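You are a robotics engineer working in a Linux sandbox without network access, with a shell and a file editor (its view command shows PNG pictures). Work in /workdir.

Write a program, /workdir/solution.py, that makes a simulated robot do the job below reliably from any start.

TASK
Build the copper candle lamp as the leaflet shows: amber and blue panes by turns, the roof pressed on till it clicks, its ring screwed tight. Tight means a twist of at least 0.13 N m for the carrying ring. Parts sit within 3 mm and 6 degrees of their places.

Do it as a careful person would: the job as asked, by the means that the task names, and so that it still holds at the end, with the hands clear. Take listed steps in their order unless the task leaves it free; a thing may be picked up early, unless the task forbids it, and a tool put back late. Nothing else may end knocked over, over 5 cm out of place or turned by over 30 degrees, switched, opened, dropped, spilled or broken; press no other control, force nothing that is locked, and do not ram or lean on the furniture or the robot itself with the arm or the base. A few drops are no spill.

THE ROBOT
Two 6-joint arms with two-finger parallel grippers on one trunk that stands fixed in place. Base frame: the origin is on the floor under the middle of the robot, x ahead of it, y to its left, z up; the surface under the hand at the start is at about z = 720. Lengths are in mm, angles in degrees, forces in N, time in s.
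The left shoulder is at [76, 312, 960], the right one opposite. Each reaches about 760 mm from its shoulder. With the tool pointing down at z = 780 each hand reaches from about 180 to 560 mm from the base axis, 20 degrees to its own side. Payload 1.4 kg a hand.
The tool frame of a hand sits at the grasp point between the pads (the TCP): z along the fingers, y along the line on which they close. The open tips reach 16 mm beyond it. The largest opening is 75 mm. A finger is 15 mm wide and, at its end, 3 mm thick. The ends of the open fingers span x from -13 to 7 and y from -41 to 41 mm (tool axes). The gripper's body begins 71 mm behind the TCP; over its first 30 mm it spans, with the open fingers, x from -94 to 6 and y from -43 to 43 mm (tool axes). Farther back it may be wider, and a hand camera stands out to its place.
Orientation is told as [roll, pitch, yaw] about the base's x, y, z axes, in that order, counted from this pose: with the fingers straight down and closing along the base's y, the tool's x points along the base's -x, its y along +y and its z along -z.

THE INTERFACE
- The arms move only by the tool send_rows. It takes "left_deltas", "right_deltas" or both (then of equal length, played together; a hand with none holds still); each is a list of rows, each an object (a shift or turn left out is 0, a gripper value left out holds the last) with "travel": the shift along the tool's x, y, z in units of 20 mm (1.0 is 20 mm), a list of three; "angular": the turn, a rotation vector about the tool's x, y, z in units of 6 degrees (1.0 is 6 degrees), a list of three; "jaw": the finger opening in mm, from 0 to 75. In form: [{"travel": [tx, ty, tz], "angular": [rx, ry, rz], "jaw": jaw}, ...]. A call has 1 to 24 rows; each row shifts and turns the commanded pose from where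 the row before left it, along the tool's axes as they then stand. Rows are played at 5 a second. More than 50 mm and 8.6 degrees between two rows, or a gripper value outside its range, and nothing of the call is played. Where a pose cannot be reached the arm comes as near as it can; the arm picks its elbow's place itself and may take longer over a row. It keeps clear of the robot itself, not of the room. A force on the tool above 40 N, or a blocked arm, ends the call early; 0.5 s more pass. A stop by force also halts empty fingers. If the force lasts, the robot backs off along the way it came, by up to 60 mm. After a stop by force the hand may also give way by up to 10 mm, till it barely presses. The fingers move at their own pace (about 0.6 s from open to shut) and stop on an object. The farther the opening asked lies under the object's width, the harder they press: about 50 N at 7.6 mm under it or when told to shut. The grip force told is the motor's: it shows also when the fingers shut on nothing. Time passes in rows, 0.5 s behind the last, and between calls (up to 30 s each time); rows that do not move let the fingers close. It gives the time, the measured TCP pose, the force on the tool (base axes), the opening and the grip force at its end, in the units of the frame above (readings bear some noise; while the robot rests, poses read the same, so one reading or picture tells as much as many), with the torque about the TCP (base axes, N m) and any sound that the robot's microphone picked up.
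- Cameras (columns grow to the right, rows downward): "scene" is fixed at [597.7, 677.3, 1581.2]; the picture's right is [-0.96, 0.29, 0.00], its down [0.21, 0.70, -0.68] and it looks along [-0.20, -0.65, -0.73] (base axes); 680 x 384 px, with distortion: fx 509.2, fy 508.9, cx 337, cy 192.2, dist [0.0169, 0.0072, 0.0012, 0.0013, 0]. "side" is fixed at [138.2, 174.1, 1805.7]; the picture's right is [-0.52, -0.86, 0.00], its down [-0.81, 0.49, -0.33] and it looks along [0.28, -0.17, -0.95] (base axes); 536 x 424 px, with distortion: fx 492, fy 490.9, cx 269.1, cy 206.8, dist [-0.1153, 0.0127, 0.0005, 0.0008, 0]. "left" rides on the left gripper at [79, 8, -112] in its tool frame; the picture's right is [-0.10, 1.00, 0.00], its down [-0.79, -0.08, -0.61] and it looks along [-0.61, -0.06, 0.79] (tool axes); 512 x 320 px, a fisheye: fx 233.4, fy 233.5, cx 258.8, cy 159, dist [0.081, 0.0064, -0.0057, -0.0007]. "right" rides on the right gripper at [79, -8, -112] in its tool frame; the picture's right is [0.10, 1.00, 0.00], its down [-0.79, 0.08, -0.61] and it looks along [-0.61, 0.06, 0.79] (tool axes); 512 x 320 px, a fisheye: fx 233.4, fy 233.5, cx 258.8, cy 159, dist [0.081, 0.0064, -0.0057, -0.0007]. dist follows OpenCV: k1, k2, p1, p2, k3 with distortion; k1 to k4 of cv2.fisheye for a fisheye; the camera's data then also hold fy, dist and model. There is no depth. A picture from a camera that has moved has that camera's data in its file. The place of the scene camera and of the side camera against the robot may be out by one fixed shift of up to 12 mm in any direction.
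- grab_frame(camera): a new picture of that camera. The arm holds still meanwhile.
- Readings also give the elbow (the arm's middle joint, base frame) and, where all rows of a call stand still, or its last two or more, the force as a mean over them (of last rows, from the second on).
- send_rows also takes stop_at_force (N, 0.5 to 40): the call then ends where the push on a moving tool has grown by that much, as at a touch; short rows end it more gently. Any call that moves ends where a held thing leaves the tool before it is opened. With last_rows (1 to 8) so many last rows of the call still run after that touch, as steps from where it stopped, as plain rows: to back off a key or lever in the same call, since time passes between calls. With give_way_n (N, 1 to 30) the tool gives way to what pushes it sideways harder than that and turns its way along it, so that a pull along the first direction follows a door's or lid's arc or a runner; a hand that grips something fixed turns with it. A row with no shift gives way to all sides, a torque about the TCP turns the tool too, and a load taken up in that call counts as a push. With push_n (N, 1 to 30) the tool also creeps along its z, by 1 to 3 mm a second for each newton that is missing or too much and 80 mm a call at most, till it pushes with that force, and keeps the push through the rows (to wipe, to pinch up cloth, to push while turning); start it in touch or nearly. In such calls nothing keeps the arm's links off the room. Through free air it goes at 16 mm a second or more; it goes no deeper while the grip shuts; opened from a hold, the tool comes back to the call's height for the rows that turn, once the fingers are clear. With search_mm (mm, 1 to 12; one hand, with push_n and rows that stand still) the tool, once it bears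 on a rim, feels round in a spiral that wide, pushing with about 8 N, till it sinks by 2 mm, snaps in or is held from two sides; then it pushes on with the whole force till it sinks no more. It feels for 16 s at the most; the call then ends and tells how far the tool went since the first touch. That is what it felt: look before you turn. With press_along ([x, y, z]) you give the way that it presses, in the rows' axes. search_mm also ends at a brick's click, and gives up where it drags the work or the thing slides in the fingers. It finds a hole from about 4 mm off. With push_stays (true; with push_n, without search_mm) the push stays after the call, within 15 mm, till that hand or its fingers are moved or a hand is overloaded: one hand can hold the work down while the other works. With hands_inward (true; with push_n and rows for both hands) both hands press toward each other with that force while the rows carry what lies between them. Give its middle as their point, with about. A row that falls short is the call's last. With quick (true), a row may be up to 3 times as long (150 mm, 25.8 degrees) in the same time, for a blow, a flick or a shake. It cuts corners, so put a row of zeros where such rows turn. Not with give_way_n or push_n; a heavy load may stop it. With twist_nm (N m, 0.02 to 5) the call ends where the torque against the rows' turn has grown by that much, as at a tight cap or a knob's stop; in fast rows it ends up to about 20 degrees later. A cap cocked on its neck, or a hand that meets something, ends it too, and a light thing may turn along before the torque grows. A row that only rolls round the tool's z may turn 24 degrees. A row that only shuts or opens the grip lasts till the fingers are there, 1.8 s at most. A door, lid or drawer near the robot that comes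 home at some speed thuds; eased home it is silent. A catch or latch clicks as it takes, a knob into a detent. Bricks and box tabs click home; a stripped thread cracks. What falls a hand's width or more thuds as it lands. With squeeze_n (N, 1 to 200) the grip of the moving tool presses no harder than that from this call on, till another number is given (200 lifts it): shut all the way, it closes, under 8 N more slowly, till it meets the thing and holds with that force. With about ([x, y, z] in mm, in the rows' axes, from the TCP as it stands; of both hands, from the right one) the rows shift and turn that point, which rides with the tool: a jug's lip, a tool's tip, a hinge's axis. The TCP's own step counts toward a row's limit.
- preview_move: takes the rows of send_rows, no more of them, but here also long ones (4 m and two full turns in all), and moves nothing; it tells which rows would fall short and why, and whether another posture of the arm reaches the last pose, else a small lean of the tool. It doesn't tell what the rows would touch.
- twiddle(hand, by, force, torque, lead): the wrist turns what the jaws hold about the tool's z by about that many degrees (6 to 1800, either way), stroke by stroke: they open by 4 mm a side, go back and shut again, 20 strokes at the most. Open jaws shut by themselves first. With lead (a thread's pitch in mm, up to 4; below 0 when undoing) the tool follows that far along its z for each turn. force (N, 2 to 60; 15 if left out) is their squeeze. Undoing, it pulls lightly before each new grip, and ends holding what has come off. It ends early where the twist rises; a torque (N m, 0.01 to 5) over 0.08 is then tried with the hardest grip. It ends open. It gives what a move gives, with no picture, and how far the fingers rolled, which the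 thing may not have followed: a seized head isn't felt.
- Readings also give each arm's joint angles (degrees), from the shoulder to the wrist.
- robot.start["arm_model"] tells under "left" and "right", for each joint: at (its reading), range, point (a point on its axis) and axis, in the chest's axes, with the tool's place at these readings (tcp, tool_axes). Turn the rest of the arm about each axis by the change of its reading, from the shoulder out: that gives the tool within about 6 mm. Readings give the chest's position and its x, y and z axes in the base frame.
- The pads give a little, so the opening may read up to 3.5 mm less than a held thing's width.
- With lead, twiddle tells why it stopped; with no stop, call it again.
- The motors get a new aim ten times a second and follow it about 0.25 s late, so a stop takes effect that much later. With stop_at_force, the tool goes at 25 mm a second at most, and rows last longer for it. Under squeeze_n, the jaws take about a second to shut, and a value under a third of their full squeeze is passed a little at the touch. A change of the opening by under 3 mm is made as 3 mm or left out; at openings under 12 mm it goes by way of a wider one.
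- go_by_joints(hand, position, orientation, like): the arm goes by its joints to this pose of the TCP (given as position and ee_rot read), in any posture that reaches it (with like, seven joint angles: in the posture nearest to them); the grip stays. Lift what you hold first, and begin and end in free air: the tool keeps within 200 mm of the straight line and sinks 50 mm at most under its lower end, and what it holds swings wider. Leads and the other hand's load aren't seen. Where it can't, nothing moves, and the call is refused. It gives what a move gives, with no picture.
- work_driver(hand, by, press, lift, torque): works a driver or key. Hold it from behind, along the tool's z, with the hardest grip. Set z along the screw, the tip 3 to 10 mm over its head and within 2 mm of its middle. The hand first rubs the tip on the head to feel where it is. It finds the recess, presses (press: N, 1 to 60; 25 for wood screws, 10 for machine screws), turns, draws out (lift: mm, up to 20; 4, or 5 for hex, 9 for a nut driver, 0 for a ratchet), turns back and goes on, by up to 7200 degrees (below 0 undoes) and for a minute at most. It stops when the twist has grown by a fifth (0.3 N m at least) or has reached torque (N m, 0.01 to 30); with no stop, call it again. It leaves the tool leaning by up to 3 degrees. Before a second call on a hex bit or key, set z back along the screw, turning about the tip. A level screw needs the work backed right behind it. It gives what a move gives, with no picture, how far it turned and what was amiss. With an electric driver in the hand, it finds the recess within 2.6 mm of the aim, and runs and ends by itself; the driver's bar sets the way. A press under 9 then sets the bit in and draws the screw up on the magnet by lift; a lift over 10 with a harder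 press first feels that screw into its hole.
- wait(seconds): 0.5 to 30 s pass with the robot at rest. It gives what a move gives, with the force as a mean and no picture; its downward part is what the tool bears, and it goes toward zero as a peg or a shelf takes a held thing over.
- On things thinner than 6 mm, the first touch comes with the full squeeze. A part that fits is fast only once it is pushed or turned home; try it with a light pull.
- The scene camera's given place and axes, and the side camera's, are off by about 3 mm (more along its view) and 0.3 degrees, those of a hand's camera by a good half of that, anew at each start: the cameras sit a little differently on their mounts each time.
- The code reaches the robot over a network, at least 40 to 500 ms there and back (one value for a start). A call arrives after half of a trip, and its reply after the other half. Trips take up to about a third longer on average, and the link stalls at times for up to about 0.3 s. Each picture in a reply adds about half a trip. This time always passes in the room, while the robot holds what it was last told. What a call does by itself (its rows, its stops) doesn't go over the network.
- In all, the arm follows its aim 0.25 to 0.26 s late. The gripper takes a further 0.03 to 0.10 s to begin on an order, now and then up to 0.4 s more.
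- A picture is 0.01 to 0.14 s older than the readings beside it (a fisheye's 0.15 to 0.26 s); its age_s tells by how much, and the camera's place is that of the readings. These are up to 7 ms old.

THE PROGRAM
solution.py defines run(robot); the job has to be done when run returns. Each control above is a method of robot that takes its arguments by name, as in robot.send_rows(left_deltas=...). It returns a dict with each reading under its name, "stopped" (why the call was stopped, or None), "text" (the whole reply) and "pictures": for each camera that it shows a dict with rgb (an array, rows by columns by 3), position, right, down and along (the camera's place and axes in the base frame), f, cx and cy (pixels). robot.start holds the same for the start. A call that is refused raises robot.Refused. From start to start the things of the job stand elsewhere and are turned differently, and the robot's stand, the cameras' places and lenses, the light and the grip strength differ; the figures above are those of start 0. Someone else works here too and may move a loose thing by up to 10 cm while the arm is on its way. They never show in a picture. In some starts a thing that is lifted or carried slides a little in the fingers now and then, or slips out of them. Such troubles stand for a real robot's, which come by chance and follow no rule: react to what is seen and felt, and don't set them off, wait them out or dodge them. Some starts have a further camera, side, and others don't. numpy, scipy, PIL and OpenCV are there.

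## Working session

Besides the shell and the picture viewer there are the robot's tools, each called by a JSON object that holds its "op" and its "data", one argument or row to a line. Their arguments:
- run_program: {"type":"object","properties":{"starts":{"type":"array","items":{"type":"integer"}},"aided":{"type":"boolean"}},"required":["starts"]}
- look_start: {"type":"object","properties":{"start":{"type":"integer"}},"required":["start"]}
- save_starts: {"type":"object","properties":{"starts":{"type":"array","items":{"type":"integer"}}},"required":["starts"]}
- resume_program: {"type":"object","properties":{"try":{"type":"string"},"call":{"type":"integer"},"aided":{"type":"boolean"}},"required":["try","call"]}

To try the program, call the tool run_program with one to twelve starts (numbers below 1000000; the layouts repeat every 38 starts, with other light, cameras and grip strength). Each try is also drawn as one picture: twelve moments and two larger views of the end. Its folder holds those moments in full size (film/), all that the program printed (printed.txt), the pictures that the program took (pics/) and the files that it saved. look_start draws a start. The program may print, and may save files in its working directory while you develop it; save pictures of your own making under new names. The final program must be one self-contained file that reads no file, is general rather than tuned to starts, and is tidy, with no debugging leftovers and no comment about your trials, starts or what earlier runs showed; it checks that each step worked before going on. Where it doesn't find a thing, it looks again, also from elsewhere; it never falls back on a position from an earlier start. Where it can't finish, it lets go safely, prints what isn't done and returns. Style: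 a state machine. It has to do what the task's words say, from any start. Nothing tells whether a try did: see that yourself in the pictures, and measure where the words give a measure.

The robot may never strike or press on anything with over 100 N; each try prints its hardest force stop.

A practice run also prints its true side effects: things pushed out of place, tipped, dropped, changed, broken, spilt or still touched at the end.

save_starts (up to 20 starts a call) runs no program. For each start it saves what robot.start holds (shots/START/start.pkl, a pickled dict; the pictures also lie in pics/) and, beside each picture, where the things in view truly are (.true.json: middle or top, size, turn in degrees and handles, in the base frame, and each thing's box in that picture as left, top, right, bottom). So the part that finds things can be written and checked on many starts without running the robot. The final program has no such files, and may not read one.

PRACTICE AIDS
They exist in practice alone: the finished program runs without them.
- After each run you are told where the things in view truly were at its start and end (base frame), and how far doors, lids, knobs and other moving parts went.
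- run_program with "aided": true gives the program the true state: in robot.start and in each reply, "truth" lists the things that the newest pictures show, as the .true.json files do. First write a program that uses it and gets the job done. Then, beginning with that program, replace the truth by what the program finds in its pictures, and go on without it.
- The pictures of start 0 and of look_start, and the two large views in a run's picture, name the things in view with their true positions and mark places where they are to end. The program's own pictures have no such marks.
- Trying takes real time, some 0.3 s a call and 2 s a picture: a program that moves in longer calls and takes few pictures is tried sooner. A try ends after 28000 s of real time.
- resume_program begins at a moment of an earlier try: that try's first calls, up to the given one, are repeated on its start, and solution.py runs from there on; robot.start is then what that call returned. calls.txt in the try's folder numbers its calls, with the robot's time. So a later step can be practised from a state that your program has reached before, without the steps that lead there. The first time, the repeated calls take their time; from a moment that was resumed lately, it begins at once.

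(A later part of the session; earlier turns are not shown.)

{"op": "run_program", "data": {
  "starts": [112,113,114,115,116,117,118,119,120,121,122,221]
}}

```text
start 112: the program ran to its end; ended at 780 s after 533 calls; force stops 0; side effects: none; picture: runs/052_start112/film.png
truly, at the start (base frame, mm): copper frame middle [425.0, -55.0, 780.0], turned -175.0 degrees; candle holder middle [294.0, -74.0, 743.0], turned 28.0 degrees; short candle middle [248.0, 130.0, 750.0], turned -101.0 degrees; amber pane middle [318.0, 228.0, 777.0], turned -90.0 degrees; blue pane middle [318.0, 142.0, 777.0], turned -90.0 degrees; amber pane middle [368.0, 142.0, 777.0], turned -90.0 degrees; blue pane middle [368.0, 228.0, 777.0], turned -90.0 degrees; amber pane middle [418.0, 229.0, 777.0], turned -90.0 degrees; blue pane middle [418.0, 143.0, 777.0], turned -90.0 degrees; copper roof middle [545.0, -287.0, 765.0], turned -117.0 degrees; carrying ring middle [362.0, -227.0, 728.0], turned 83.0 degrees; pane rack middle [368.0, 185.0, 732.0], turned -90.0 degrees; candle lamp leaflet middle [649.0, 94.0, 853.0], turned -85.0 degrees; button peg middle [340.0, 490.0, 748.0], turned 180.0 degrees; cedar rail middle [445.0, 490.0, 801.0], turned -90.0 degrees; button peg middle [390.0, 490.0, 748.0], turned 180.0 degrees
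truly, at the end (base frame, mm): copper frame middle [324.0, 2.0, 780.0], turned 139.0 degrees; candle holder middle [324.0, 2.0, 756.0], turned 34.0 degrees; short candle middle [324.0, 2.0, 791.0], turned 159.0 degrees; amber pane middle [343.0, -49.0, 789.0], turned -160.0 degrees; blue pane middle [306.0, 53.0, 789.0], turned -161.0 degrees; amber pane middle [271.0, 12.0, 789.0], turned -101.0 degrees; blue pane middle [289.0, -39.0, 789.0], turned 139.0 degrees; amber pane middle [359.0, 44.0, 789.0], turned -41.0 degrees; blue pane middle [377.0, -8.0, 789.0], turned -101.0 degrees; copper roof middle [324.0, 2.0, 877.0], turned -101.0 degrees; carrying ring middle [324.0, 2.0, 940.0], turned 140.0 degrees; button peg middle [340.0, 490.0, 748.0], turned 180.0 degrees; cedar rail middle [445.0, 490.0, 801.0], turned -90.0 degrees; button peg middle [390.0, 490.0, 748.0], turned 180.0 degrees; cedar rail middle [505.0, 490.0, 801.0], turned -90.0 degrees; rail rack middle [425.0, 490.0, 733.0], turned -90.0 degrees
Setback: the amber pane 1 does not show as it was held
The lamp is built.

start 113: the program ran to its end; ended at 766 s after 494 calls; force stops 0; side effects: none; picture: runs/052_start113/film.png
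truly, at the start (base frame, mm): copper frame middle [475.0, 71.0, 780.0], turned -94.0 degrees; candle holder middle [334.0, 5.0, 743.0], turned 165.0 degrees; short candle middle [365.0, 120.0, 750.0], turned 128.0 degrees; amber pane middle [430.0, 346.0, 777.0], turned -84.0 degrees; blue pane middle [440.0, 260.0, 777.0], turned -84.0 degrees; amber pane middle [490.0, 266.0, 777.0], turned -84.0 degrees; blue pane middle [480.0, 352.0, 777.0], turned -84.0 degrees; amber pane middle [530.0, 357.0, 777.0], turned -84.0 degrees; blue pane middle [539.0, 272.0, 777.0], turned -84.0 degrees; copper roof middle [479.0, -129.0, 765.0], turned -107.0 degrees; carrying ring middle [335.0, -107.0, 728.0], turned -151.0 degrees; pane rack middle [485.0, 309.0, 732.0], turned -84.0 degrees; button peg middle [390.0, 540.0, 748.0], turned 180.0 degrees; cedar rail middle [495.0, 540.0, 801.0], turned -90.0 degrees; button peg middle [440.0, 540.0, 748.0], turned 180.0 degrees; cedar rail middle [555.0, 540.0, 801.0], turned -90.0 degrees
truly, at the end (base frame, mm): copper frame middle [399.0, 88.0, 780.0], turned -138.0 degrees; candle holder middle [399.0, 88.0, 756.0], turned 165.0 degrees; short candle middle [399.0, 88.0, 791.0], turned 88.0 degrees; amber pane middle [382.0, 37.0, 789.0], turned 162.0 degrees; blue pane middle [416.0, 139.0, 789.0], turned 162.0 degrees; amber pane middle [363.0, 128.0, 789.0], turned -138.0 degrees; blue pane middle [346.0, 77.0, 789.0], turned -78.0 degrees; amber pane middle [452.0, 99.0, 789.0], turned -78.0 degrees; blue pane middle [436.0, 48.0, 789.0], turned -138.0 degrees; copper roof middle [399.0, 88.0, 877.0], turned -78.0 degrees; carrying ring middle [399.0, 88.0, 940.0], turned 162.0 degrees; button peg middle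 [390.0, 540.0, 748.0], turned 180.0 degrees; cedar rail middle [495.0, 540.0, 801.0], turned -90.0 degrees; button peg middle [440.0, 540.0, 748.0], turned 180.0 degrees; pane rack middle [485.0, 309.0, 732.0], turned -84.0 degrees; rail rack middle [475.0, 540.0, 733.0], turned -90.0 degrees
The lamp is built.

start 114: the program ran to its end; ended at 955 s after 563 calls; force stops 0; side effects: none; picture: runs/052_start114/film.png
truly, at the start (base frame, mm): copper frame middle [460.0, -56.0, 780.0], turned -146.0 degrees; candle holder middle [440.0, -229.0, 743.0], turned 93.0 degrees; short candle middle [370.0, 97.0, 750.0], turned 65.0 degrees; amber pane middle [509.0, 236.0, 777.0], turned -113.0 degrees; blue pane middle [474.0, 157.0, 777.0], turned -113.0 degrees; amber pane middle [520.0, 137.0, 777.0], turned -113.0 degrees; blue pane middle [554.0, 216.0, 777.0], turned -113.0 degrees; amber pane middle [600.0, 196.0, 777.0], turned -113.0 degrees; blue pane middle [566.0, 117.0, 777.0], turned -113.0 degrees; copper roof middle [572.0, -253.0, 765.0], turned -90.0 degrees; carrying ring middle [460.0, -386.0, 728.0], turned 161.0 degrees; button peg middle [440.0, 440.0, 748.0], turned 180.0 degrees; button peg middle [490.0, 440.0, 748.0], turned 180.0 degrees; cedar rail middle [545.0, 440.0, 801.0], turned -90.0 degrees; drilled stile middle [390.0, 700.0, 738.0], turned -90.0 degrees; rail rack middle [525.0, 440.0, 733.0], turned -90.0 degrees
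truly, at the end (base frame, mm): copper frame middle [387.0, 41.0, 780.0], turned -145.0 degrees; candle holder middle [387.0, 41.0, 756.0], turned 79.0 degrees; short candle middle [386.0, 41.0, 791.0], turned 16.0 degrees; amber pane middle [409.0, 90.0, 789.0], turned 155.0 degrees; blue pane middle [440.0, 46.0, 789.0], turned -85.0 degrees; amber pane middle [333.0, 35.0, 789.0], turned -84.0 degrees; blue pane middle [364.0, -8.0, 789.0], turned 156.0 degrees; amber pane middle [418.0, -4.0, 789.0], turned -145.0 degrees; blue pane middle [355.0, 85.0, 789.0], turned -145.0 degrees; copper roof middle [387.0, 41.0, 877.0], turned -85.0 degrees; carrying ring middle [387.0, 41.0, 940.0], turned 145.0 degrees; button peg middle [440.0, 440.0, 748.0], turned 180.0 degrees; button peg middle [490.0, 440.0, 748.0], turned 180.0 degrees; cedar rail middle [545.0, 440.0, 801.0], turned -90.0 degrees; rail rack middle [525.0, 440.0, 733.0], turned -90.0 degrees; cedar rail middle [605.0, 440.0, 801.0], turned -90.0 degrees
The lamp is built.

start 115: the program ran to its end; ended at 758 s after 529 calls; force stops 0; side effects: none; picture: runs/052_start115/film.png
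truly, at the start (base frame, mm): copper frame middle [446.0, -5.0, 780.0], turned -18.0 degrees; candle holder middle [446.0, -338.0, 743.0], turned -13.0 degrees; short candle middle [363.0, 208.0, 750.0], turned 115.0 degrees; amber pane middle [507.0, 241.0, 777.0], turned -88.0 degrees; blue pane middle [510.0, 155.0, 777.0], turned -88.0 degrees; amber pane middle [560.0, 157.0, 777.0], turned -88.0 degrees; blue pane middle [557.0, 243.0, 777.0], turned -88.0 degrees; amber pane middle [607.0, 245.0, 777.0], turned -88.0 degrees; blue pane middle [610.0, 159.0, 777.0], turned -88.0 degrees; copper roof middle [575.0, -230.0, 765.0], turned -90.0 degrees; carrying ring middle [449.0, -144.0, 728.0], turned 162.0 degrees; button peg middle [440.0, 490.0, 748.0], turned 180.0 degrees; pane rack middle [558.0, 200.0, 732.0], turned -88.0 degrees; button peg middle [490.0, 490.0, 748.0], turned 180.0 degrees; cedar rail middle [545.0, 490.0, 801.0], turned -90.0 degrees; rail rack middle [525.0, 490.0, 733.0], turned -90.0 degrees
truly, at the end (base frame, mm): copper frame middle [453.0, -4.0, 780.0], turned -32.0 degrees; candle holder middle [453.0, -5.0, 756.0], turned -15.0 degrees; short candle middle [452.0, -5.0, 791.0], turned 73.0 degrees; amber pane middle [507.0, -5.0, 789.0], turned -91.0 degrees; blue pane middle [399.0, -3.0, 789.0], turned -91.0 degrees; amber pane middle [426.0, 43.0, 789.0], turned -151.0 degrees; blue pane middle [480.0, 42.0, 789.0], turned 149.0 degrees; amber pane middle [425.0, -51.0, 789.0], turned 148.0 degrees; blue pane middle [479.0, -52.0, 789.0], turned -152.0 degrees; copper roof middle [453.0, -4.0, 877.0], turned -92.0 degrees; carrying ring middle [453.0, -4.0, 940.0], turned 158.0 degrees; button peg middle [440.0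, 490.0, 748.0], turned 180.0 degrees; button peg middle [490.0, 490.0, 748.0], turned 180.0 degrees; cedar rail middle [545.0, 490.0, 801.0], turned -90.0 degrees; rail rack middle [525.0, 490.0, 733.0], turned -90.0 degrees; cedar rail middle [605.0, 490.0, 801.0], turned -90.0 degrees
The lamp is built.

start 116: the program ran to its end; ended at 946 s after 565 calls; force stops 0; side effects: none; picture: runs/052_start116/film.png
truly, at the start (base frame, mm): copper frame middle [408.0, -50.0, 780.0], turned -95.0 degrees; candle holder middle [539.0, 20.0, 743.0], turned -18.0 degrees; short candle middle [361.0, 169.0, 750.0], turned -17.0 degrees; amber pane middle [495.0, 314.0, 777.0], turned -98.0 degrees; blue pane middle [483.0, 229.0, 777.0], turned -98.0 degrees; amber pane middle [532.0, 222.0, 777.0], turned -98.0 degrees; blue pane middle [544.0, 307.0, 777.0], turned -98.0 degrees; amber pane middle [594.0, 300.0, 777.0], turned -98.0 degrees; blue pane middle [582.0, 214.0, 777.0], turned -98.0 degrees; copper roof middle [572.0, -144.0, 765.0], turned -94.0 degrees; carrying ring middle [430.0, -213.0, 728.0], turned 66.0 degrees; button peg middle [440.0, 590.0, 748.0], turned 180.0 degrees; button peg middle [490.0, 590.0, 748.0], turned 180.0 degrees; cedar rail middle [545.0, 590.0, 801.0], turned -90.0 degrees; rail rack middle [525.0, 590.0, 733.0], turned -90.0 degrees; cedar rail middle [605.0, 590.0, 801.0], turned -90.0 degrees
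truly, at the end (base frame, mm): copper frame middle [387.0, 39.0, 780.0], turned -88.0 degrees; candle holder middle [388.0, 39.0, 756.0], turned -44.0 degrees; short candle middle [388.0, 39.0, 791.0], turned -49.0 degrees; amber pane middle [362.0, -8.0, 789.0], turned 152.0 degrees; blue pane middle [333.0, 37.0, 789.0], turned -88.0 degrees; amber pane middle [441.0, 41.0, 789.0], turned -88.0 degrees; blue pane middle [412.0, 87.0, 789.0], turned 152.0 degrees; amber pane middle [358.0, 85.0, 789.0], turned -148.0 degrees; blue pane middle [416.0, -7.0, 789.0], turned -148.0 degrees; copper roof middle [387.0, 39.0, 877.0], turned -28.0 degrees; carrying ring middle [387.0, 39.0, 940.0], turned 142.0 degrees; button peg middle [440.0, 590.0, 748.0], turned 180.0 degrees; pane rack middle [538.0, 264.0, 732.0], turned -98.0 degrees; button peg middle [490.0, 590.0, 748.0], turned 180.0 degrees; cedar rail middle [545.0, 590.0, 801.0], turned -90.0 degrees; rail rack middle [525.0, 590.0, 733.0], turned -90.0 degrees
The lamp is built.

start 117: the program ran to its end; ended at 978 s after 558 calls; force stops 0; side effects: none; picture: runs/052_start117/film.png
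truly, at the start (base frame, mm): copper frame middle [487.0, -27.0, 780.0], turned 95.0 degrees; candle holder middle [360.0, 5.0, 743.0], turned 163.0 degrees; short candle middle [313.0, 132.0, 750.0], turned -118.0 degrees; amber pane middle [433.0, 306.0, 777.0], turned -124.0 degrees; blue pane middle [384.0, 235.0, 777.0], turned -124.0 degrees; amber pane middle [426.0, 207.0, 777.0], turned -124.0 degrees; blue pane middle [474.0, 278.0, 777.0], turned -124.0 degrees; amber pane middle [516.0, 249.0, 777.0], turned -124.0 degrees; blue pane middle [467.0, 178.0, 777.0], turned -124.0 degrees; copper roof middle [564.0, -236.0, 765.0], turned -97.0 degrees; carrying ring middle [388.0, -171.0, 728.0], turned 51.0 degrees; button peg middle [390.0, 490.0, 748.0], turned 180.0 degrees; button peg middle [440.0, 490.0, 748.0], turned 180.0 degrees; cedar rail middle [495.0, 490.0, 801.0], turned -90.0 degrees; drilled stile middle [340.0, 750.0, 738.0], turned -90.0 degrees; rail rack middle [475.0, 490.0, 733.0], turned -90.0 degrees
truly, at the end (base frame, mm): copper frame middle [398.0, 48.0, 780.0], turned 91.0 degrees; candle holder middle [398.0, 47.0, 756.0], turned 87.0 degrees; short candle middle [398.0, 47.0, 791.0], turned -170.0 degrees; amber pane middle [424.0, 95.0, 789.0], turned 151.0 degrees; blue pane middle [372.0, 0.0, 789.0], turned 151.0 degrees; amber pane middle [344.0, 47.0, 789.0], turned -89.0 degrees; blue pane middle [370.0, 94.0, 789.0], turned -149.0 degrees; amber pane middle [425.0, 1.0, 789.0], turned -149.0 degrees; blue pane middle [452.0, 48.0, 789.0], turned -89.0 degrees; copper roof middle [398.0, 48.0, 877.0], turned -29.0 degrees; carrying ring middle [398.0, 48.0, 940.0], turned 141.0 degrees; button peg middle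 [390.0, 490.0, 748.0], turned 180.0 degrees; cedar rail middle [495.0, 490.0, 801.0], turned -90.0 degrees; button peg middle [440.0, 490.0, 748.0], turned 180.0 degrees; pane rack middle [450.0, 242.0, 732.0], turned -124.0 degrees; cedar rail middle [555.0, 490.0, 801.0], turned -90.0 degrees
Setback: the frame is not where it was
The lamp is built.

start 118: the program ran to its end; ended at 828 s after 545 calls; force stops 0; side effects: none; picture: runs/052_start118/film.png
truly, at the start (base frame, mm): copper frame middle [408.0, -27.0, 780.0], turned -83.0 degrees; candle holder middle [284.0, -127.0, 743.0], turned 10.0 degrees; short candle middle [266.0, 56.0, 750.0], turned 139.0 degrees; amber pane middle [288.0, 246.0, 777.0], turned -101.0 degrees; blue pane middle [271.0, 162.0, 777.0], turned -101.0 degrees; amber pane middle [321.0, 152.0, 777.0], turned -101.0 degrees; blue pane middle [337.0, 237.0, 777.0], turned -101.0 degrees; amber pane middle [386.0, 227.0, 777.0], turned -101.0 degrees; blue pane middle [370.0, 143.0, 777.0], turned -101.0 degrees; copper roof middle [453.0, -282.0, 765.0], turned -82.0 degrees; carrying ring middle [274.0, -196.0, 728.0], turned 88.0 degrees; pane rack middle [329.0, 195.0, 732.0], turned -101.0 degrees; cedar rail middle [445.0, 440.0, 801.0], turned -90.0 degrees; button peg middle [340.0, 440.0, 748.0], turned 180.0 degrees; button peg middle [390.0, 440.0, 748.0], turned 180.0 degrees; cedar rail middle [505.0, 440.0, 801.0], turned -90.0 degrees
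truly, at the end (base frame, mm): copper frame middle [334.0, -4.0, 780.0], turned -96.0 degrees; candle holder middle [333.0, -4.0, 756.0], turned 20.0 degrees; short candle middle [333.0, -4.0, 791.0], turned 154.0 degrees; amber pane middle [366.0, 39.0, 789.0], turned 144.0 degrees; blue pane middle [312.0, 45.0, 789.0], turned -156.0 degrees; amber pane middle [356.0, -54.0, 789.0], turned -156.0 degrees; blue pane middle [388.0, -11.0, 789.0], turned -96.0 degrees; amber pane middle [280.0, 1.0, 789.0], turned -96.0 degrees; blue pane middle [302.0, -48.0, 789.0], turned 144.0 degrees; copper roof middle [334.0, -4.0, 877.0], turned -36.0 degrees; carrying ring middle [334.0, -4.0, 940.0], turned 144.0 degrees; button peg middle [340.0, 440.0, 748.0], turned 180.0 degrees; cedar rail middle [445.0, 440.0, 801.0], turned -90.0 degrees; button peg middle [390.0, 440.0, 748.0], turned 180.0 degrees; cedar rail middle [505.0, 440.0, 801.0], turned -90.0 degrees; rail rack middle [425.0, 440.0, 733.0], turned -90.0 degrees
The lamp is built.

start 119: the program ran to its end; ended at 817 s after 545 calls; force stops 0; side effects: none; picture: runs/052_start119/film.png
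truly, at the start (base frame, mm): copper frame middle [484.0, -56.0, 780.0], turned -86.0 degrees; candle holder middle [333.0, -8.0, 743.0], turned -89.0 degrees; short candle middle [318.0, 129.0, 750.0], turned -118.0 degrees; amber pane middle [394.0, 196.0, 777.0], turned -77.0 degrees; blue pane middle [414.0, 112.0, 777.0], turned -77.0 degrees; amber pane middle [462.0, 123.0, 777.0], turned -77.0 degrees; blue pane middle [443.0, 207.0, 777.0], turned -77.0 degrees; amber pane middle [491.0, 219.0, 777.0], turned -77.0 degrees; blue pane middle [511.0, 135.0, 777.0], turned -77.0 degrees; copper roof middle [522.0, -271.0, 765.0], turned -89.0 degrees; carrying ring middle [367.0, -236.0, 728.0], turned -38.0 degrees; pane rack middle [452.0, 165.0, 732.0], turned -77.0 degrees; button peg middle [390.0, 440.0, 748.0], turned 180.0 degrees; cedar rail middle [495.0, 440.0, 801.0], turned -90.0 degrees; button peg middle [440.0, 440.0, 748.0], turned 180.0 degrees; candle lamp leaflet middle [711.0, -61.0, 853.0], turned -89.0 degrees
truly, at the end (base frame, mm): copper frame middle [340.0, -10.0, 780.0], turned -99.0 degrees; candle holder middle [340.0, -10.0, 756.0], turned -142.0 degrees; short candle middle [340.0, -10.0, 791.0], turned 175.0 degrees; amber pane middle [373.0, 32.0, 789.0], turned -39.0 degrees; blue pane middle [320.0, 40.0, 789.0], turned -158.0 degrees; amber pane middle [360.0, -61.0, 789.0], turned -159.0 degrees; blue pane middle [393.0, -18.0, 789.0], turned -99.0 degrees; amber pane middle [286.0, -3.0, 789.0], turned -99.0 degrees; blue pane middle [306.0, -52.0, 789.0], turned 141.0 degrees; copper roof middle [340.0, -10.0, 877.0], turned -39.0 degrees; carrying ring middle [340.0, -10.0, 940.0], turned -39.0 degrees; button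 peg middle [390.0, 440.0, 748.0], turned 180.0 degrees; cedar rail middle [495.0, 440.0, 801.0], turned -90.0 degrees; button peg middle [440.0, 440.0, 748.0], turned 180.0 degrees; rail rack middle [475.0, 440.0, 733.0], turned -90.0 degrees; cedar rail middle [555.0, 440.0, 801.0], turned -90.0 degrees
Setback: the amber pane 3 does not show as it was held
The lamp is built.

start 120: the program ran to its end; ended at 950 s after 509 calls; force stops 0; side effects: none; picture: runs/052_start120/film.png
truly, at the start (base frame, mm): copper frame middle [345.0, 73.0, 780.0], turned -102.0 degrees; candle holder middle [508.0, 159.0, 743.0], turned 102.0 degrees; short candle middle [285.0, 294.0, 750.0], turned -131.0 degrees; amber pane middle [409.0, 384.0, 777.0], turned -101.0 degrees; blue pane middle [393.0, 300.0, 777.0], turned -101.0 degrees; amber pane middle [442.0, 290.0, 777.0], turned -101.0 degrees; blue pane middle [458.0, 374.0, 777.0], turned -101.0 degrees; amber pane middle [507.0, 365.0, 777.0], turned -101.0 degrees; blue pane middle [491.0, 280.0, 777.0], turned -101.0 degrees; copper roof middle [474.0, -146.0, 765.0], turned -90.0 degrees; carrying ring middle [262.0, -221.0, 728.0], turned 102.0 degrees; button peg middle [340.0, 590.0, 748.0], turned 180.0 degrees; button peg middle [390.0, 590.0, 748.0], turned 180.0 degrees; cedar rail middle [445.0, 590.0, 801.0], turned -90.0 degrees; rail rack middle [425.0, 590.0, 733.0], turned -90.0 degrees; cedar rail middle [505.0, 590.0, 801.0], turned -90.0 degrees
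truly, at the end (base frame, mm): copper frame middle [351.0, 73.0, 780.0], turned -118.0 degrees; candle holder middle [351.0, 73.0, 756.0], turned 85.0 degrees; short candle middle [351.0, 73.0, 791.0], turned 132.0 degrees; amber pane middle [397.0, 102.0, 789.0], turned -58.0 degrees; blue pane middle [306.0, 45.0, 789.0], turned 122.0 degrees; amber pane middle [304.0, 99.0, 789.0], turned -118.0 degrees; blue pane middle [399.0, 48.0, 789.0], turned -118.0 degrees; amber pane middle [353.0, 19.0, 789.0], turned -178.0 degrees; blue pane middle [349.0, 127.0, 789.0], turned -178.0 degrees; copper roof middle [351.0, 73.0, 877.0], turned -58.0 degrees; carrying ring middle [351.0, 73.0, 940.0], turned 162.0 degrees; pane rack middle [450.0, 332.0, 732.0], turned -101.0 degrees; cedar rail middle [445.0, 590.0, 801.0], turned -90.0 degrees; button peg middle [340.0, 590.0, 748.0], turned 180.0 degrees; button peg middle [390.0, 590.0, 748.0], turned 180.0 degrees; cedar rail middle [505.0, 590.0, 801.0], turned -90.0 degrees
The lamp is built.

start 121: the program ran to its end; ended at 1085 s after 585 calls; force stops 0; side effects: none; picture: runs/052_start121/film.png
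truly, at the start (base frame, mm): copper frame middle [571.0, 28.0, 780.0], turned -94.0 degrees; candle holder middle [429.0, 19.0, 743.0], turned 135.0 degrees; short candle middle [392.0, 82.0, 750.0], turned -144.0 degrees; amber pane middle [468.0, 303.0, 777.0], turned -105.0 degrees; blue pane middle [446.0, 220.0, 777.0], turned -105.0 degrees; amber pane middle [495.0, 207.0, 777.0], turned -105.0 degrees; blue pane middle [516.0, 290.0, 777.0], turned -105.0 degrees; amber pane middle [565.0, 278.0, 777.0], turned -105.0 degrees; blue pane middle [543.0, 195.0, 777.0], turned -105.0 degrees; copper roof middle [609.0, -180.0, 765.0], turned -105.0 degrees; carrying ring middle [472.0, -270.0, 728.0], turned 33.0 degrees; button peg middle [490.0, 540.0, 748.0], turned 180.0 degrees; button peg middle [540.0, 540.0, 748.0], turned 180.0 degrees; cedar rail middle [595.0, 540.0, 801.0], turned -90.0 degrees; pane rack middle [506.0, 249.0, 732.0], turned -105.0 degrees
truly, at the end (base frame, mm): copper frame middle [439.0, 48.0, 780.0], turned -77.0 degrees; candle holder middle [439.0, 47.0, 756.0], turned -156.0 degrees; short candle middle [440.0, 47.0, 791.0], turned -139.0 degrees; amber pane middle [402.0, 87.0, 789.0], turned -136.0 degrees; blue pane middle [454.0, 100.0, 789.0], turned 163.0 degrees; amber pane middle [491.0, 60.0, 789.0], turned -77.0 degrees; blue pane middle [476.0, 9.0, 789.0], turned -137.0 degrees; amber pane middle [423.0, -4.0, 789.0], turned 163.0 degrees; blue pane middle [386.0, 35.0, 789.0], turned -77.0 degrees; copper roof middle [439.0, 48.0, 877.0], turned -77.0 degrees; carrying ring middle [439.0, 48.0, 940.0], turned 165.0 degrees; button peg middle [490.0, 540.0, 748.0], turned 180.0 degrees; pane rack middle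 [506.0, 249.0, 732.0], turned -105.0 degrees; button peg middle [540.0, 540.0, 748.0], turned 180.0 degrees; cedar rail middle [595.0, 540.0, 801.0], turned -90.0 degrees; rail rack middle [575.0, 540.0, 733.0], turned -90.0 degrees
Setback: the candle is not where it was
Setback: the candle is not where it was
The lamp is built.

start 122: the program ran to its end; ended at 931 s after 570 calls; force stops 0; side effects: none; picture: runs/052_start122/film.png
truly, at the start (base frame, mm): copper frame middle [547.0, 30.0, 780.0], turned -3.0 degrees; candle holder middle [389.0, 34.0, 743.0], turned -109.0 degrees; short candle middle [395.0, 136.0, 750.0], turned 139.0 degrees; amber pane middle [500.0, 271.0, 777.0], turned -91.0 degrees; blue pane middle [498.0, 185.0, 777.0], turned -91.0 degrees; amber pane middle [548.0, 185.0, 777.0], turned -91.0 degrees; blue pane middle [550.0, 271.0, 777.0], turned -91.0 degrees; amber pane middle [600.0, 270.0, 777.0], turned -91.0 degrees; blue pane middle [598.0, 184.0, 777.0], turned -91.0 degrees; copper roof middle [611.0, -257.0, 765.0], turned -96.0 degrees; carrying ring middle [424.0, -71.0, 728.0], turned 96.0 degrees; pane rack middle [549.0, 228.0, 732.0], turned -91.0 degrees; button peg middle [490.0, 490.0, 748.0], turned 180.0 degrees; button peg middle [540.0, 490.0, 748.0], turned 180.0 degrees; cedar rail middle [595.0, 490.0, 801.0], turned -90.0 degrees
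truly, at the end (base frame, mm): copper frame middle [433.0, 63.0, 780.0], turned -20.0 degrees; candle holder middle [432.0, 63.0, 756.0], turned -86.0 degrees; short candle middle [432.0, 63.0, 791.0], turned 119.0 degrees; amber pane middle [486.0, 73.0, 789.0], turned -80.0 degrees; blue pane middle [379.0, 54.0, 789.0], turned -80.0 degrees; amber pane middle [398.0, 104.0, 789.0], turned -140.0 degrees; blue pane middle [451.0, 114.0, 789.0], turned 160.0 degrees; amber pane middle [414.0, 12.0, 789.0], turned 160.0 degrees; blue pane middle [467.0, 22.0, 789.0], turned -140.0 degrees; copper roof middle [433.0, 63.0, 877.0], turned -80.0 degrees; carrying ring middle [433.0, 63.0, 940.0], turned 158.0 degrees; button peg middle [490.0, 490.0, 748.0], turned 180.0 degrees; button peg middle [540.0, 490.0, 748.0], turned 180.0 degrees; cedar rail middle [595.0, 490.0, 801.0], turned -90.0 degrees; pane rack middle [549.0, 228.0, 732.0], turned -91.0 degrees; rail rack middle [575.0, 490.0, 733.0], turned -90.0 degrees
The lamp is built.

start 221: the program ran to its end; ended at 885 s after 550 calls; force stops 0; side effects: none; picture: runs/052_start221/film.png
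truly, at the start (base frame, mm): copper frame middle [525.0, -90.0, 780.0], turned 173.0 degrees; candle holder middle [448.0, -383.0, 743.0], turned -115.0 degrees; short candle middle [555.0, 18.0, 750.0], turned -96.0 degrees; amber pane middle [438.0, 227.0, 777.0], turned -88.0 degrees; blue pane middle [440.0, 141.0, 777.0], turned -88.0 degrees; amber pane middle [490.0, 143.0, 777.0], turned -88.0 degrees; blue pane middle [488.0, 228.0, 777.0], turned -88.0 degrees; amber pane middle [538.0, 230.0, 777.0], turned -88.0 degrees; blue pane middle [540.0, 144.0, 777.0], turned -88.0 degrees; copper roof middle [613.0, -290.0, 765.0], turned -84.0 degrees; carrying ring middle [452.0, -288.0, 745.0], turned -80.0 degrees; button peg middle [490.0, 440.0, 748.0], turned 180.0 degrees; button peg middle [540.0, 440.0, 748.0], turned 180.0 degrees; drilled stile middle [440.0, 700.0, 738.0], turned -90.0 degrees; cedar rail middle [595.0, 440.0, 801.0], turned -90.0 degrees; rail rack middle [575.0, 440.0, 733.0], turned -90.0 degrees
truly, at the end (base frame, mm): copper frame middle [441.0, 10.0, 780.0], turned 143.0 degrees; candle holder middle [442.0, 9.0, 756.0], turned -113.0 degrees; short candle middle [442.0, 10.0, 791.0], turned -118.0 degrees; amber pane middle [473.0, 53.0, 789.0], turned 144.0 degrees; blue pane middle [420.0, 59.0, 789.0], turned -156.0 degrees; amber pane middle [463.0, -40.0, 789.0], turned -157.0 degrees; blue pane middle [495.0, 4.0, 789.0], turned -97.0 degrees; amber pane middle [388.0, 15.0, 789.0], turned -96.0 degrees; blue pane middle [409.0, -34.0, 789.0], turned 144.0 degrees; copper roof middle [441.0, 10.0, 877.0], turned -96.0 degrees; carrying ring middle [441.0, 10.0, 940.0], turned 54.0 degrees; button peg middle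 [490.0, 440.0, 748.0], turned 180.0 degrees; button peg middle [540.0, 440.0, 748.0], turned 180.0 degrees; cedar rail middle [595.0, 440.0, 801.0], turned -90.0 degrees; pane rack middle [489.0, 185.0, 732.0], turned -88.0 degrees; rail rack middle [575.0, 440.0, 733.0], turned -90.0 degrees
The lamp is built.
```

View /workdir/runs/052_start112/film.png

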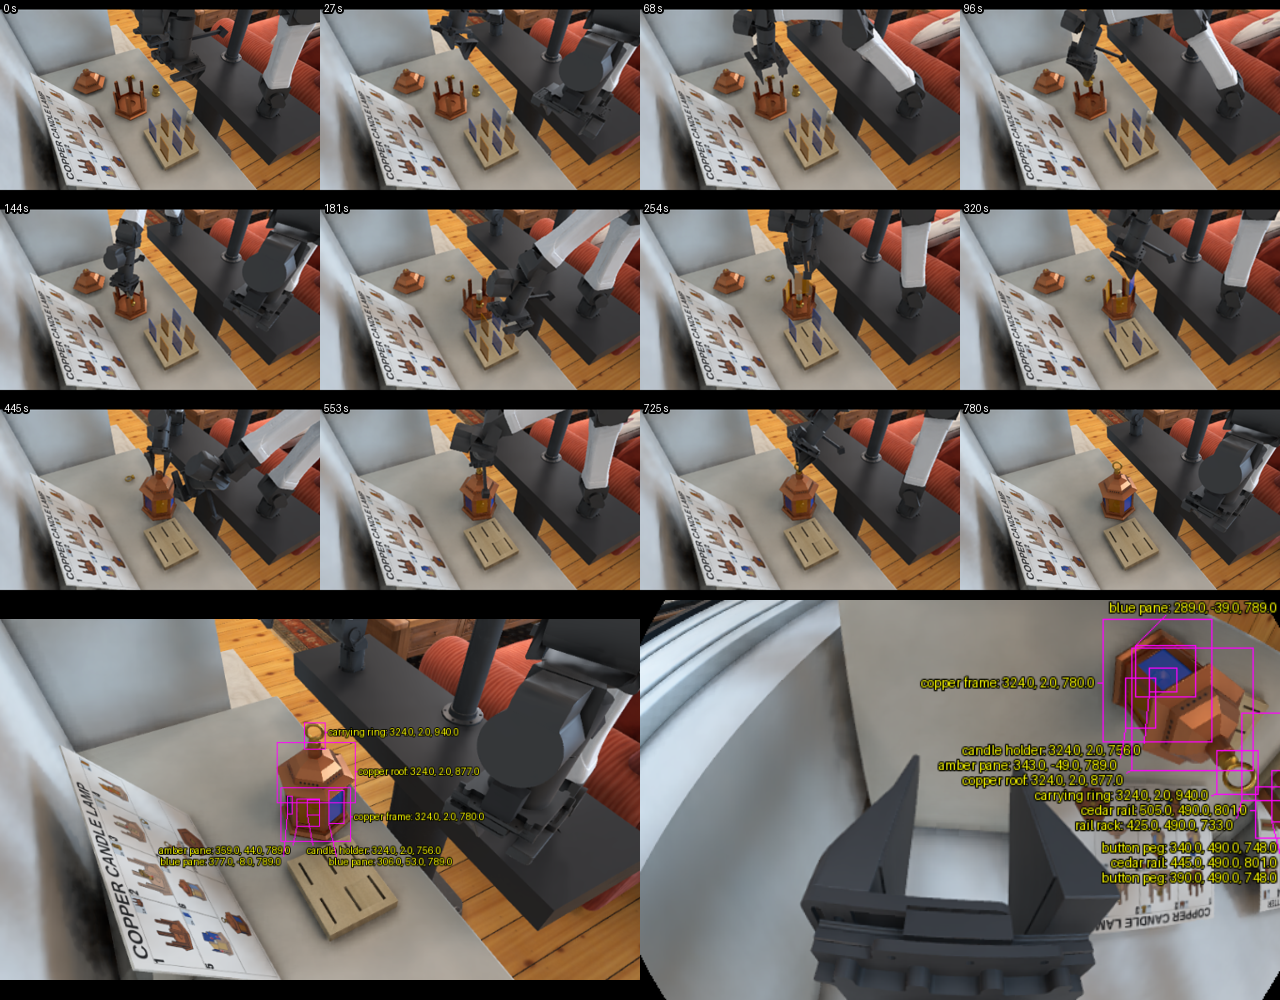

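View /workdir/runs/052_start119/film.png

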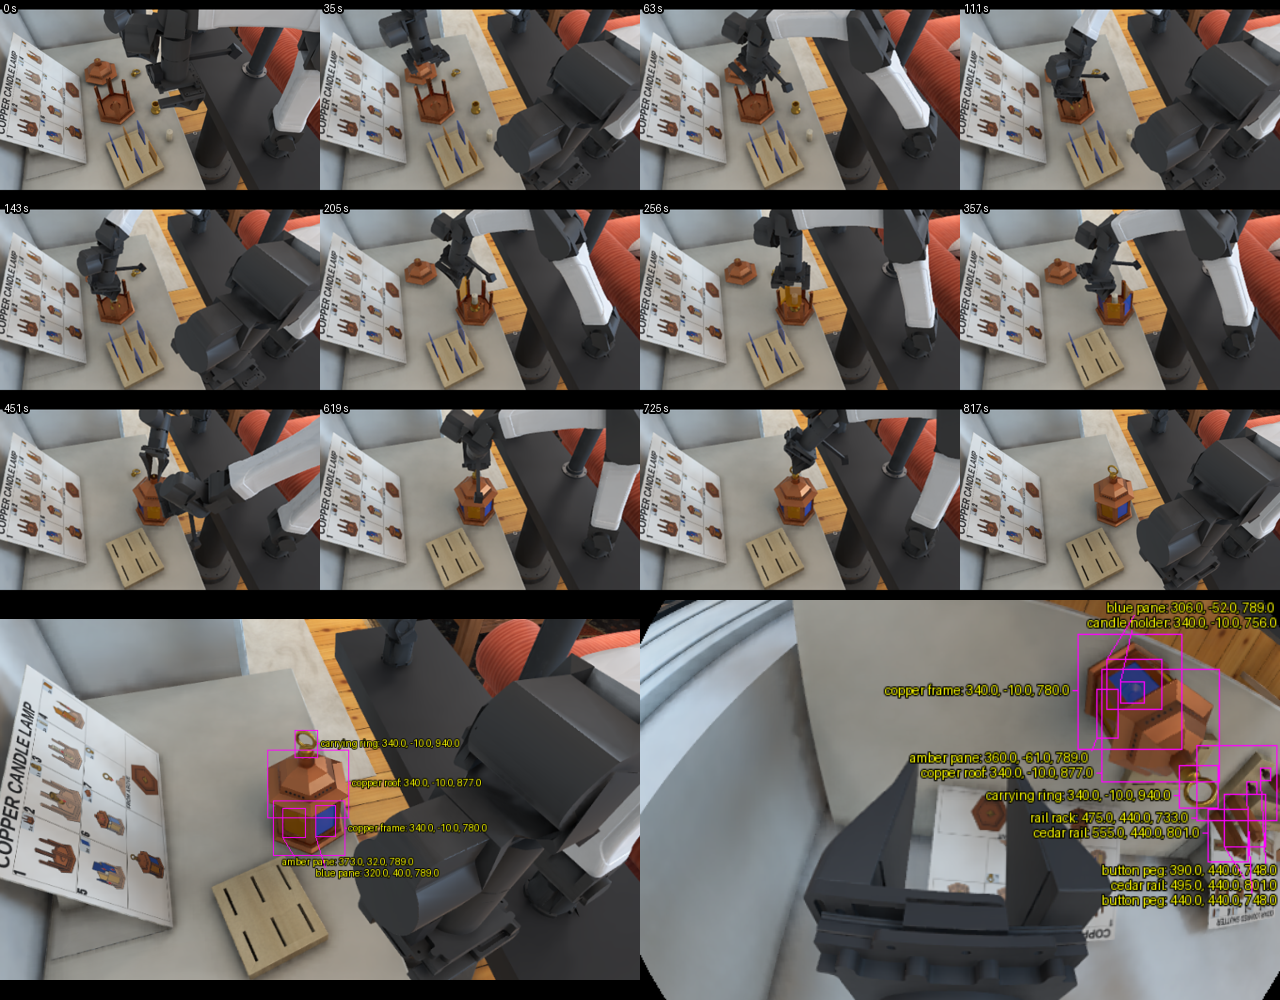

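```bash
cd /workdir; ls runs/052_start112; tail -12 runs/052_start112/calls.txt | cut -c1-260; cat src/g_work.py
```

```text
calls.txt
film
film.png
pics
printed.txt
solution.py
522 762.2 s grab_frame
523 763.4 s send_rows
524 765.4 s send_rows
525 767.3 s send_rows
526 769.9 s send_rows
527 770.8 s send_rows
528 772.4 s send_rows
529 772.4 s grab_frame
530 773.3 s send_rows
531 774.9 s send_rows
532 778.7 s send_rows
533 779.6 s send_rows
# ---------------------------------------------------------------- handling the parts

TIGHT = 0.25
CLICK = "snap"
HEIGHT_BIAS = 1.5
WIGGLE = [(0, 0), (0, 2), (-1, 3), (1, 4), (-1.5, 5), (1.5, 6), (0, 6)]


def untwisted(shape, where, like):
    """For a round part, the same pose turned about its own axis to be nearest to another."""
    if shape not in (HOLDER, CANDLE):
        return where
    return where @ turn(z=bearing((inverse(where) @ like)[:3, 0]))


class Worker:
    """Carries the plans out, by sight and feel."""

    def __init__(self, job):
        self.scout, self.planner, self.things, self.sounds = job.scout, job.planner, job.room.things, job.sounds

    @property
    def frame(self):
        return self.things["frame"]

    # -- picking up and letting go

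    def check_place(self, arm, name, again=False):
        """Sights a thing that the hand is making for; tells how far that moved its record."""
        thing, before = self.things[name], self.things[name].pose
        self.scout.sight(arm.look(), name, again=again)
        thing.pose = untwisted(thing.shape, thing.pose, before)
        return gap(before, thing.pose)[0]

    def close_in(self, arm, name, grip, tolerance):
        """Moves the hand, by sight, to a pose given in a thing's frame."""
        thing = self.things[name]
        arm.nudge(thing.pose @ grip @ inverse(arm.pose))
        for _ in range(3):
            if self.check_place(arm, name, again=True) > 12:
                raise Lost(name)
            if np.linalg.norm((inverse(arm.pose) @ thing.pose @ grip)[:3, 3] * [0.7, 1, 0.6]) < tolerance:
                return
            arm.nudge(thing.pose @ grip @ inverse(arm.pose))

    def grasp(self, arm, name, grip):
        thing = self.things[name]
        handling = handling_of(thing)
        arm.other.park()
        arm.jaws(handling.gape)
        if thing.askew:
            self.scout.look_over(arm, name)
        arm.travel(thing.pose @ grip @ STANDOFF)
        self.check_place(arm, name, again=thing.askew)
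        self.close_in(arm, name, grip @ shift(z=-22), 3)
        self.close_in(arm, name, grip, 1.8)
        if handling.dip:
            arm.glide(arm.aim @ shift(z=handling.dip), speed=20, rest=1)
        if not arm.close_on(handling):
            raise Lost(name)

    def pick(self, arm, name, grip):
        self.grasp(arm, name, grip)
        thing = self.things.pop(name)
        arm.hold(name, thing.pose)
        arm.glide(shift(z=handling_of(thing).lift) @ arm.aim, rest=1)
        self.scout.sight_held(arm.look(), arm, JUST_GRIPPED)

    def hand_over(self, giver, meeting, grip):
        taker, handling = giver.other, HANDLING[giver.held.shape]
        taker.jaws(handling.gape)
        giver.travel(meeting)
        taker.travel(giver.held.pose @ grip @ STANDOFF)
        for back in (22, 0, 0):
            self.scout.sight_held(taker.look(), giver, FROM_OTHER_HAND)
            taker.nudge(giver.held.pose @ grip @ shift(z=-back) @ inverse(taker.pose))
        if not taker.close_on(handling):
            raise Trouble(f"the {taker.side} hand did not get hold of the {giver.held_name}")
        where = giver.held.pose
        taker.hold(giver.held_name, where if where[:3, 2] @ taker.pose[:3, 2] < 0 else where @ PANE_FLIP)
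        giver.release(14)
        giver.glide(giver.aim @ STANDOFF, rest=1)
        self.scout.sight_held(giver.look(), taker, FROM_OTHER_HAND)

    def let_go(self, arm, place, parent=None):
        """Opens the fingers, draws the hand back and records the part at a place."""
        self.things[arm.held_name] = Thing(arm.held.shape, place, parent)
        arm.release()
        arm.glide(shift(z=30) @ arm.aim, rest=1)

    def set_down(self, arm, where):
        arm.travel(shift(z=30) @ where @ inverse(arm.held.place))
        arm.nudge(shift(z=-2) @ where @ inverse(arm.held.pose))
        self.let_go(arm, where)

    def put_aside(self, arm):
        """Sets the held part down on a free spot of the table, the way it is nearest to resting, or a pane in the rack."""
        name, rack = arm.held_name, self.things["rack"]
        slots = [slot @ turn(z=yaw) for slot in self.scout.free_slots(name) for yaw in (0, 180)] if name in RACK_SLOTS else []
        where = self.planner.free_place(arm, settled(arm.held.shape, arm.held.pose), [rack.pose @ slot for slot in slots])
        if where is None:
            raise Trouble(f"there is no place for the {name}")
        self.set_down(arm, where)
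        return name

    def inspect(self, arm):
        """Looks at the held part anew, with the bare table behind it; tells whether it may go on in this grip."""
        lowest = apply(arm.held.pose, arm.held.shape.hull)[:, 2].min()
        where = self.planner.free_place(arm, shift(z=TABLE + 60 - lowest) @ arm.held.pose)
        if where is None:
            return True
        arm.travel(where @ inverse(arm.held.place))
        return self.scout.sight_held(arm.look(), arm, JUST_GRIPPED).match > 0.5 and arm.held.shape is not CANDLE

    def slide_frame(self, arm, grip, spot):
        self.grasp(arm, "frame", grip)
        handling, hand = HANDLING[FRAME], inverse(self.frame.pose) @ arm.aim
        way = [shift(z=handling.lift) @ between(self.frame.pose, spot, share) for share in np.linspace(0, 1, 5)] + [spot]
        stopped = arm.glide(*[where @ hand for where in way], speed=50, spin=15, rest=1)
        self.frame.pose = arm.aim @ inverse(hand)
        arm.release(20)
        arm.glide(shift(z=30) @ arm.aim, rest=1)
        if stopped:
            raise Lost("frame")
        self.scout.sight(arm.look(), "frame")

    def back_off(self, arm):
        """Lifts a hand, and what it holds, clear of the work."""
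        arm.resume()
        height = 40
        if not arm.held:
            arm.release(12)
        elif np.linalg.norm((arm.held.centre - self.frame.centre)[:2]) < 100:
            lowest = apply(arm.held.pose, arm.held.shape.hull)[:, 2].min()
            height = max(TABLE + self.frame.shape.height + 25 - lowest, 10)
        heights = [z for z in np.linspace(0, height, 9)[1:] if arm.margin(shift(z=z) @ arm.pose) > 0]
        if heights and not arm.parked:
            arm.glide(shift(z=heights[-1]) @ arm.aim, rest=1)

    # -- putting in

    def watch(self, arm, part=True, frame=True, again=True):
        """Sights the held part and the frame in one picture; the roof hides the frame from its own hand."""
        observed = arm.held.shape is ROOF
        view = (arm.other if observed else arm).look()
        if part and self.scout.sight_held(view, arm, FROM_OTHER_HAND if observed else UNMOVED).match < 0.2:
            raise Trouble(f"the {arm.held_name} does not show as it was held")
        if frame:
            self.scout.sight(view, "frame", again=again)
        if arm.held.shape is CANDLE:
            self.scout.sight_across(view, arm)
            self.scout.sight_cup(view)

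    def offset(self, arm, place):
        return (inverse(self.frame.pose) @ arm.held.pose)[:3, 3] - place[:3, 3]

    def align(self, arm, place, tolerance, **watched):
        """Brings the held part to a place in the lamp, by sight; only the first move may go down."""
        for attempt in range(6):
            goal = untwisted(arm.held.shape, self.frame.pose @ place, arm.held.pose)
            too_high = max(arm.held.pose[2, 3] - goal[2, 3], 0) if attempt else 0
            arm.nudge(shift(z=too_high) @ goal @ inverse(arm.held.pose))
            self.watch(arm, **watched)
            if np.linalg.norm(self.offset(arm, place)[:2]) < tolerance:
                return

    @staticmethod
    def post_observer(arm, target, leans):
        """Sets the other hand where its camera sees a point from the side."""
        observer, across = arm.other, arm.pose[:3, 1]

        def merit(tool):
            sight = target - apply(tool, observer.eye)
            square = abs(unit(sight) @ across) + unit(sight)[2] - abs(unit(sight) @ tool[:3, 1]) / 3
            return square - np.linalg.norm(sight) / 300 + min(observer.margin(tool), 20) / 100

        spots = [tool for distance in (220, 260, 310, 370)
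                 for tool in observer.viewpoints(target, distance, leans, (-0.5, -0.25, 0, 0.25, 0.5))]
        observer.travel(*sorted(spots, key=merit, reverse=True)[:12:2])

    def carry(self, arm, seats):
        """Takes the held part to above the best of its seats; returns that seat."""
        handling, grip = HANDLING[arm.held.shape], inverse(arm.held.place)
        rate = self.planner.rate_place(arm, arm.held_name)
        seat = max(seats, key=lambda seat: rate(grip, seat))
        if rate(grip, seat) <= 0:
            raise Awkward(f"the {arm.held_name} can't be put in as it is held")
        arm.other.park()
        arm.travel(shift(z=handling.hover) @ self.frame.pose @ seat @ grip)
        return seat

    def fit_inside(self, arm, seat):
        """Lowers the holder or the candle between the posts and presses it into its seat, if need be nearer or farther."""
        handling = HANDLING[arm.held.shape]
        self.watch(arm, part=False, again=False)
        self.align(arm, shift(z=handling.hover) @ seat, 3, part=False)
        to_camera = unit((inverse(self.frame.pose) @ arm.pose)[:3, 0] * [1, 1, 0])
        for nearer, feel in ((-0.2, {}), (-0.7, {}), (-2, {}), (1.5, {}), (-0.5, {"search_mm": 3})):
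            for height, tolerance in ((22, 2.5), (6, 1.0)):
                self.align(arm, shift(*nearer * to_camera + (handling.entry + height) * UP) @ seat, tolerance, part=False)
            arm.press(6, rows=10, **feel)
            self.watch(arm, part=False)
            if np.all(np.abs(self.offset(arm, seat)) < [8, 8, handling.entry / 3 + 1]):
                return self.let_go(arm, seat, self.frame)
            self.correct_depth(arm, handling.entry + HEIGHT_BIAS - self.offset(arm, seat)[2])
            arm.lift_off()
        raise Trouble(f"the {arm.held_name} does not go into its seat")

    @staticmethod
    def correct_depth(arm, higher):
        """Brings a held part's record near the height of what it has touched, along the line of sight, where it is least sure."""
        sight = arm.held.pose[:3, 3] - apply(arm.pose, arm.eye)
        if 1.8 < abs(higher) < 12:
            arm.held.pose = shift(*0.75 * sight * higher / sight[2]) @ arm.held.pose

    def probe_grooves(self, arm, seat, way):
        """Moves a pane by (aside, depth) steps, counted from the posts' tops; tells whether it has followed them in."""
        entry, across = HANDLING[arm.held.shape].entry, arm.held.pose[:3, 1]
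        height = self.offset(arm, seat)[2] - entry
        arm.glide(*[shift(*(aside * across - (height + depth) * UP)) @ arm.aim for aside, depth in way], speed=15, rest=2)
        self.watch(arm)
        beside, _, height = inverse(seat)[:3, :3] @ self.offset(arm, seat)
        return abs(beside) < 3 and entry - height > 0.75 * way[-1][1] - 2

    def fit_pane(self, arm, seat):
        """Finds the grooves with the pane's lower corners, lowers it as far as the fingers allow and lets it slide home."""
        name, handling = arm.held_name, HANDLING[arm.held.shape]
        self.watch(arm, again=False)
        for beside in (0, 0, 1.2, -1.2, 0, 0):
            self.align(arm, shift(z=handling.entry + 5) @ seat @ shift(x=beside), 1.0)
            start = arm.aim
            if all(self.probe_grooves(arm, seat, way) for way in (WIGGLE, [(0, 15)])):
                break
            arm.glide(start, shift(z=18) @ start, speed=30, rest=1)
            self.watch(arm)
        else:
            raise Trouble(f"the {name} does not find its grooves")
        lowest = drop_height(arm.held.shape, seat @ inverse(arm.held.place))
        for height in (lowest / 2 + 47, lowest):
            arm.nudge(self.frame.pose @ shift(z=height) @ seat @ inverse(arm.held.pose))
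            if self.offset(arm, seat)[2] > height + 10:
                raise Trouble(f"the {name} does not run down its grooves")
        self.let_go(arm, seat, self.frame)
        if not self.scout.shows_seated(arm.look(), self.things[name]):
            raise Lost(name)

    def fit_roof(self, arm, seat):
        """Lowers the roof until its skirt goes over the posts."""
        handling = HANDLING[ROOF]
        self.post_observer(arm, apply(self.frame.pose, seat[:3, 3]), (35, 45, 55))
        self.watch(arm, again=False)
        for _ in range(4):
            self.align(arm, shift(z=handling.entry + 14) @ seat, 2)
            self.align(arm, shift(z=handling.entry + 4) @ seat, 1.2, frame=False)
            arm.press(5, search_mm=4)
            self.watch(arm, frame=False)
            if self.offset(arm, seat)[2] < 5:
                break
            arm.lift_off()
        else:
            raise Trouble("the roof does not go over the posts")
        self.let_go(arm, seat, self.frame)
        self.frame.shape = ROOFED_FRAME
        del self.things["roof"]

    def press_roof(self, arm, grip):
        """Presses on the knob, harder and harder, until the roof clicks; else takes the roof off again."""
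        self.grasp(arm, "frame", grip)
        start = arm.aim
        for _ in range(20):
            force = np.array(arm.reading("force"))
            if CLICK in self.sounds or force[2] > 34:
                break
            arm.glide(shift(*0.5 * force[:2], -2.5) @ arm.aim, rest=2)
        arm.glide(start, speed=30, rest=1)
        if CLICK not in self.sounds:
            self.frame.shape = FRAME
            arm.hold("roof", self.frame.pose @ shift(z=ROOF_SEAT))
            raise Trouble("the roof does not click")
        arm.release(20)
        arm.glide(shift(z=40) @ arm.aim, rest=1)
        self.scout.sight(arm.look(), "frame")

    # -- the ring

    def measure_ring(self, arm):
        """Takes the held ring's place over the stud from the side, and the lamp's from the hand's own camera."""
        view = arm.other.look()
        self.scout.sight_held(view, arm, FROM_OTHER_HAND)
        self.scout.sight(view, "frame")
        seen = inverse(self.frame.pose) @ arm.held.pose
        view = arm.look()
        self.scout.sight(view, "frame")
        place = inverse(arm.pose) @ self.frame.pose @ seen
        lean = np.degrees(np.arctan2(place[0, 2], place[2, 2]))
        arm.held.place = shift(place[0, 3], 0, place[2, 3]) @ turn(y=lean) @ turn(z=0 if place[1, 1] > 0 else 180)
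        self.scout.sight_across(view, arm)

    def fit_ring(self, arm, seat):
        """Sets the ring on the stud and gives it its first turn."""
        handling = HANDLING[RING]
        self.post_observer(arm, apply(self.frame.pose, seat[:3, 3]), (15, 25, 35, 45))
        self.measure_ring(arm)
        for feel in ({}, {"search_mm": 3}, {"search_mm": 3}, {"search_mm": 4}):
            self.align(arm, shift(z=handling.entry + 10) @ seat, 2)
            self.measure_ring(arm)
            self.align(arm, shift(z=handling.entry + 3) @ seat, 1.0)
            arm.press(4, rows=8, **feel)
            place = self.scout.ring_on_stud(arm.look(), arm.held.pose)
            if place is not None and place[2, 3] < THREAD_START + 1.5:
                break
            arm.lift_off(18)
        else:
            raise Trouble("the ring does not go on the stud")
        arm.other.park()
        self.things["ring"] = Thing(RING, place, self.frame)
        arm.held = arm.held_name = None
        self.turn_ring(arm, handling, FIRST_STROKE)

    def check_ring(self, arm, turned=0):
        if not self.scout.sight_ring(arm.look(), turned):
            raise Lost("ring")

    def grip_ring(self, arm, handling, grip):
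        ring = self.things["ring"]
        arm.other.park()
        arm.jaws(handling.gape)
        arm.travel(shift(z=handling.lift) @ ring.pose @ grip)
        for _ in range(2):
            self.check_ring(arm)
            if gap(ring.pose @ grip, arm.pose)[1] > 20:
                raise Trouble("the ring is not turned as it was")
            arm.nudge(ring.pose @ grip @ inverse(arm.pose))
        if not arm.close_on(handling):
            raise Trouble("the fingers did not close on the ring")

    def turn_ring(self, arm, handling, angle):
        """Gives the ring a stroke; tells whether it is snug, as it resists, and tight, as it takes the whole lamp along."""
        ring, yaw = self.things["ring"], bearing(self.frame.pose[:3, 0])
        gone = arm.twist(ring.pose[:3, 3], angle, 5, twist_nm=0.2)
        snug = bool(arm.job.reply["stopped"])
        if gone < angle - 10 and handling is not RING_BY_RIM:
            gone += arm.twist(ring.pose[:3, 3], min(25, angle - gone), 2.5)
        torque = arm.reading("ft_torque")[2]
        ring.place = ring.place @ turn(z=-gone)
        arm.jaws(handling.gape)
        arm.glide(shift(z=handling.lift) @ arm.aim, rest=1)
        self.check_ring(arm, min(gone, 44))
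        taken_along = 8 < (yaw - bearing(self.frame.pose[:3, 0])) % 60 < 52
        return snug, handling is not RING_BY_RIM and torque > TIGHT and taken_along and ring.place[2, 3] < THREAD_START - 1
```

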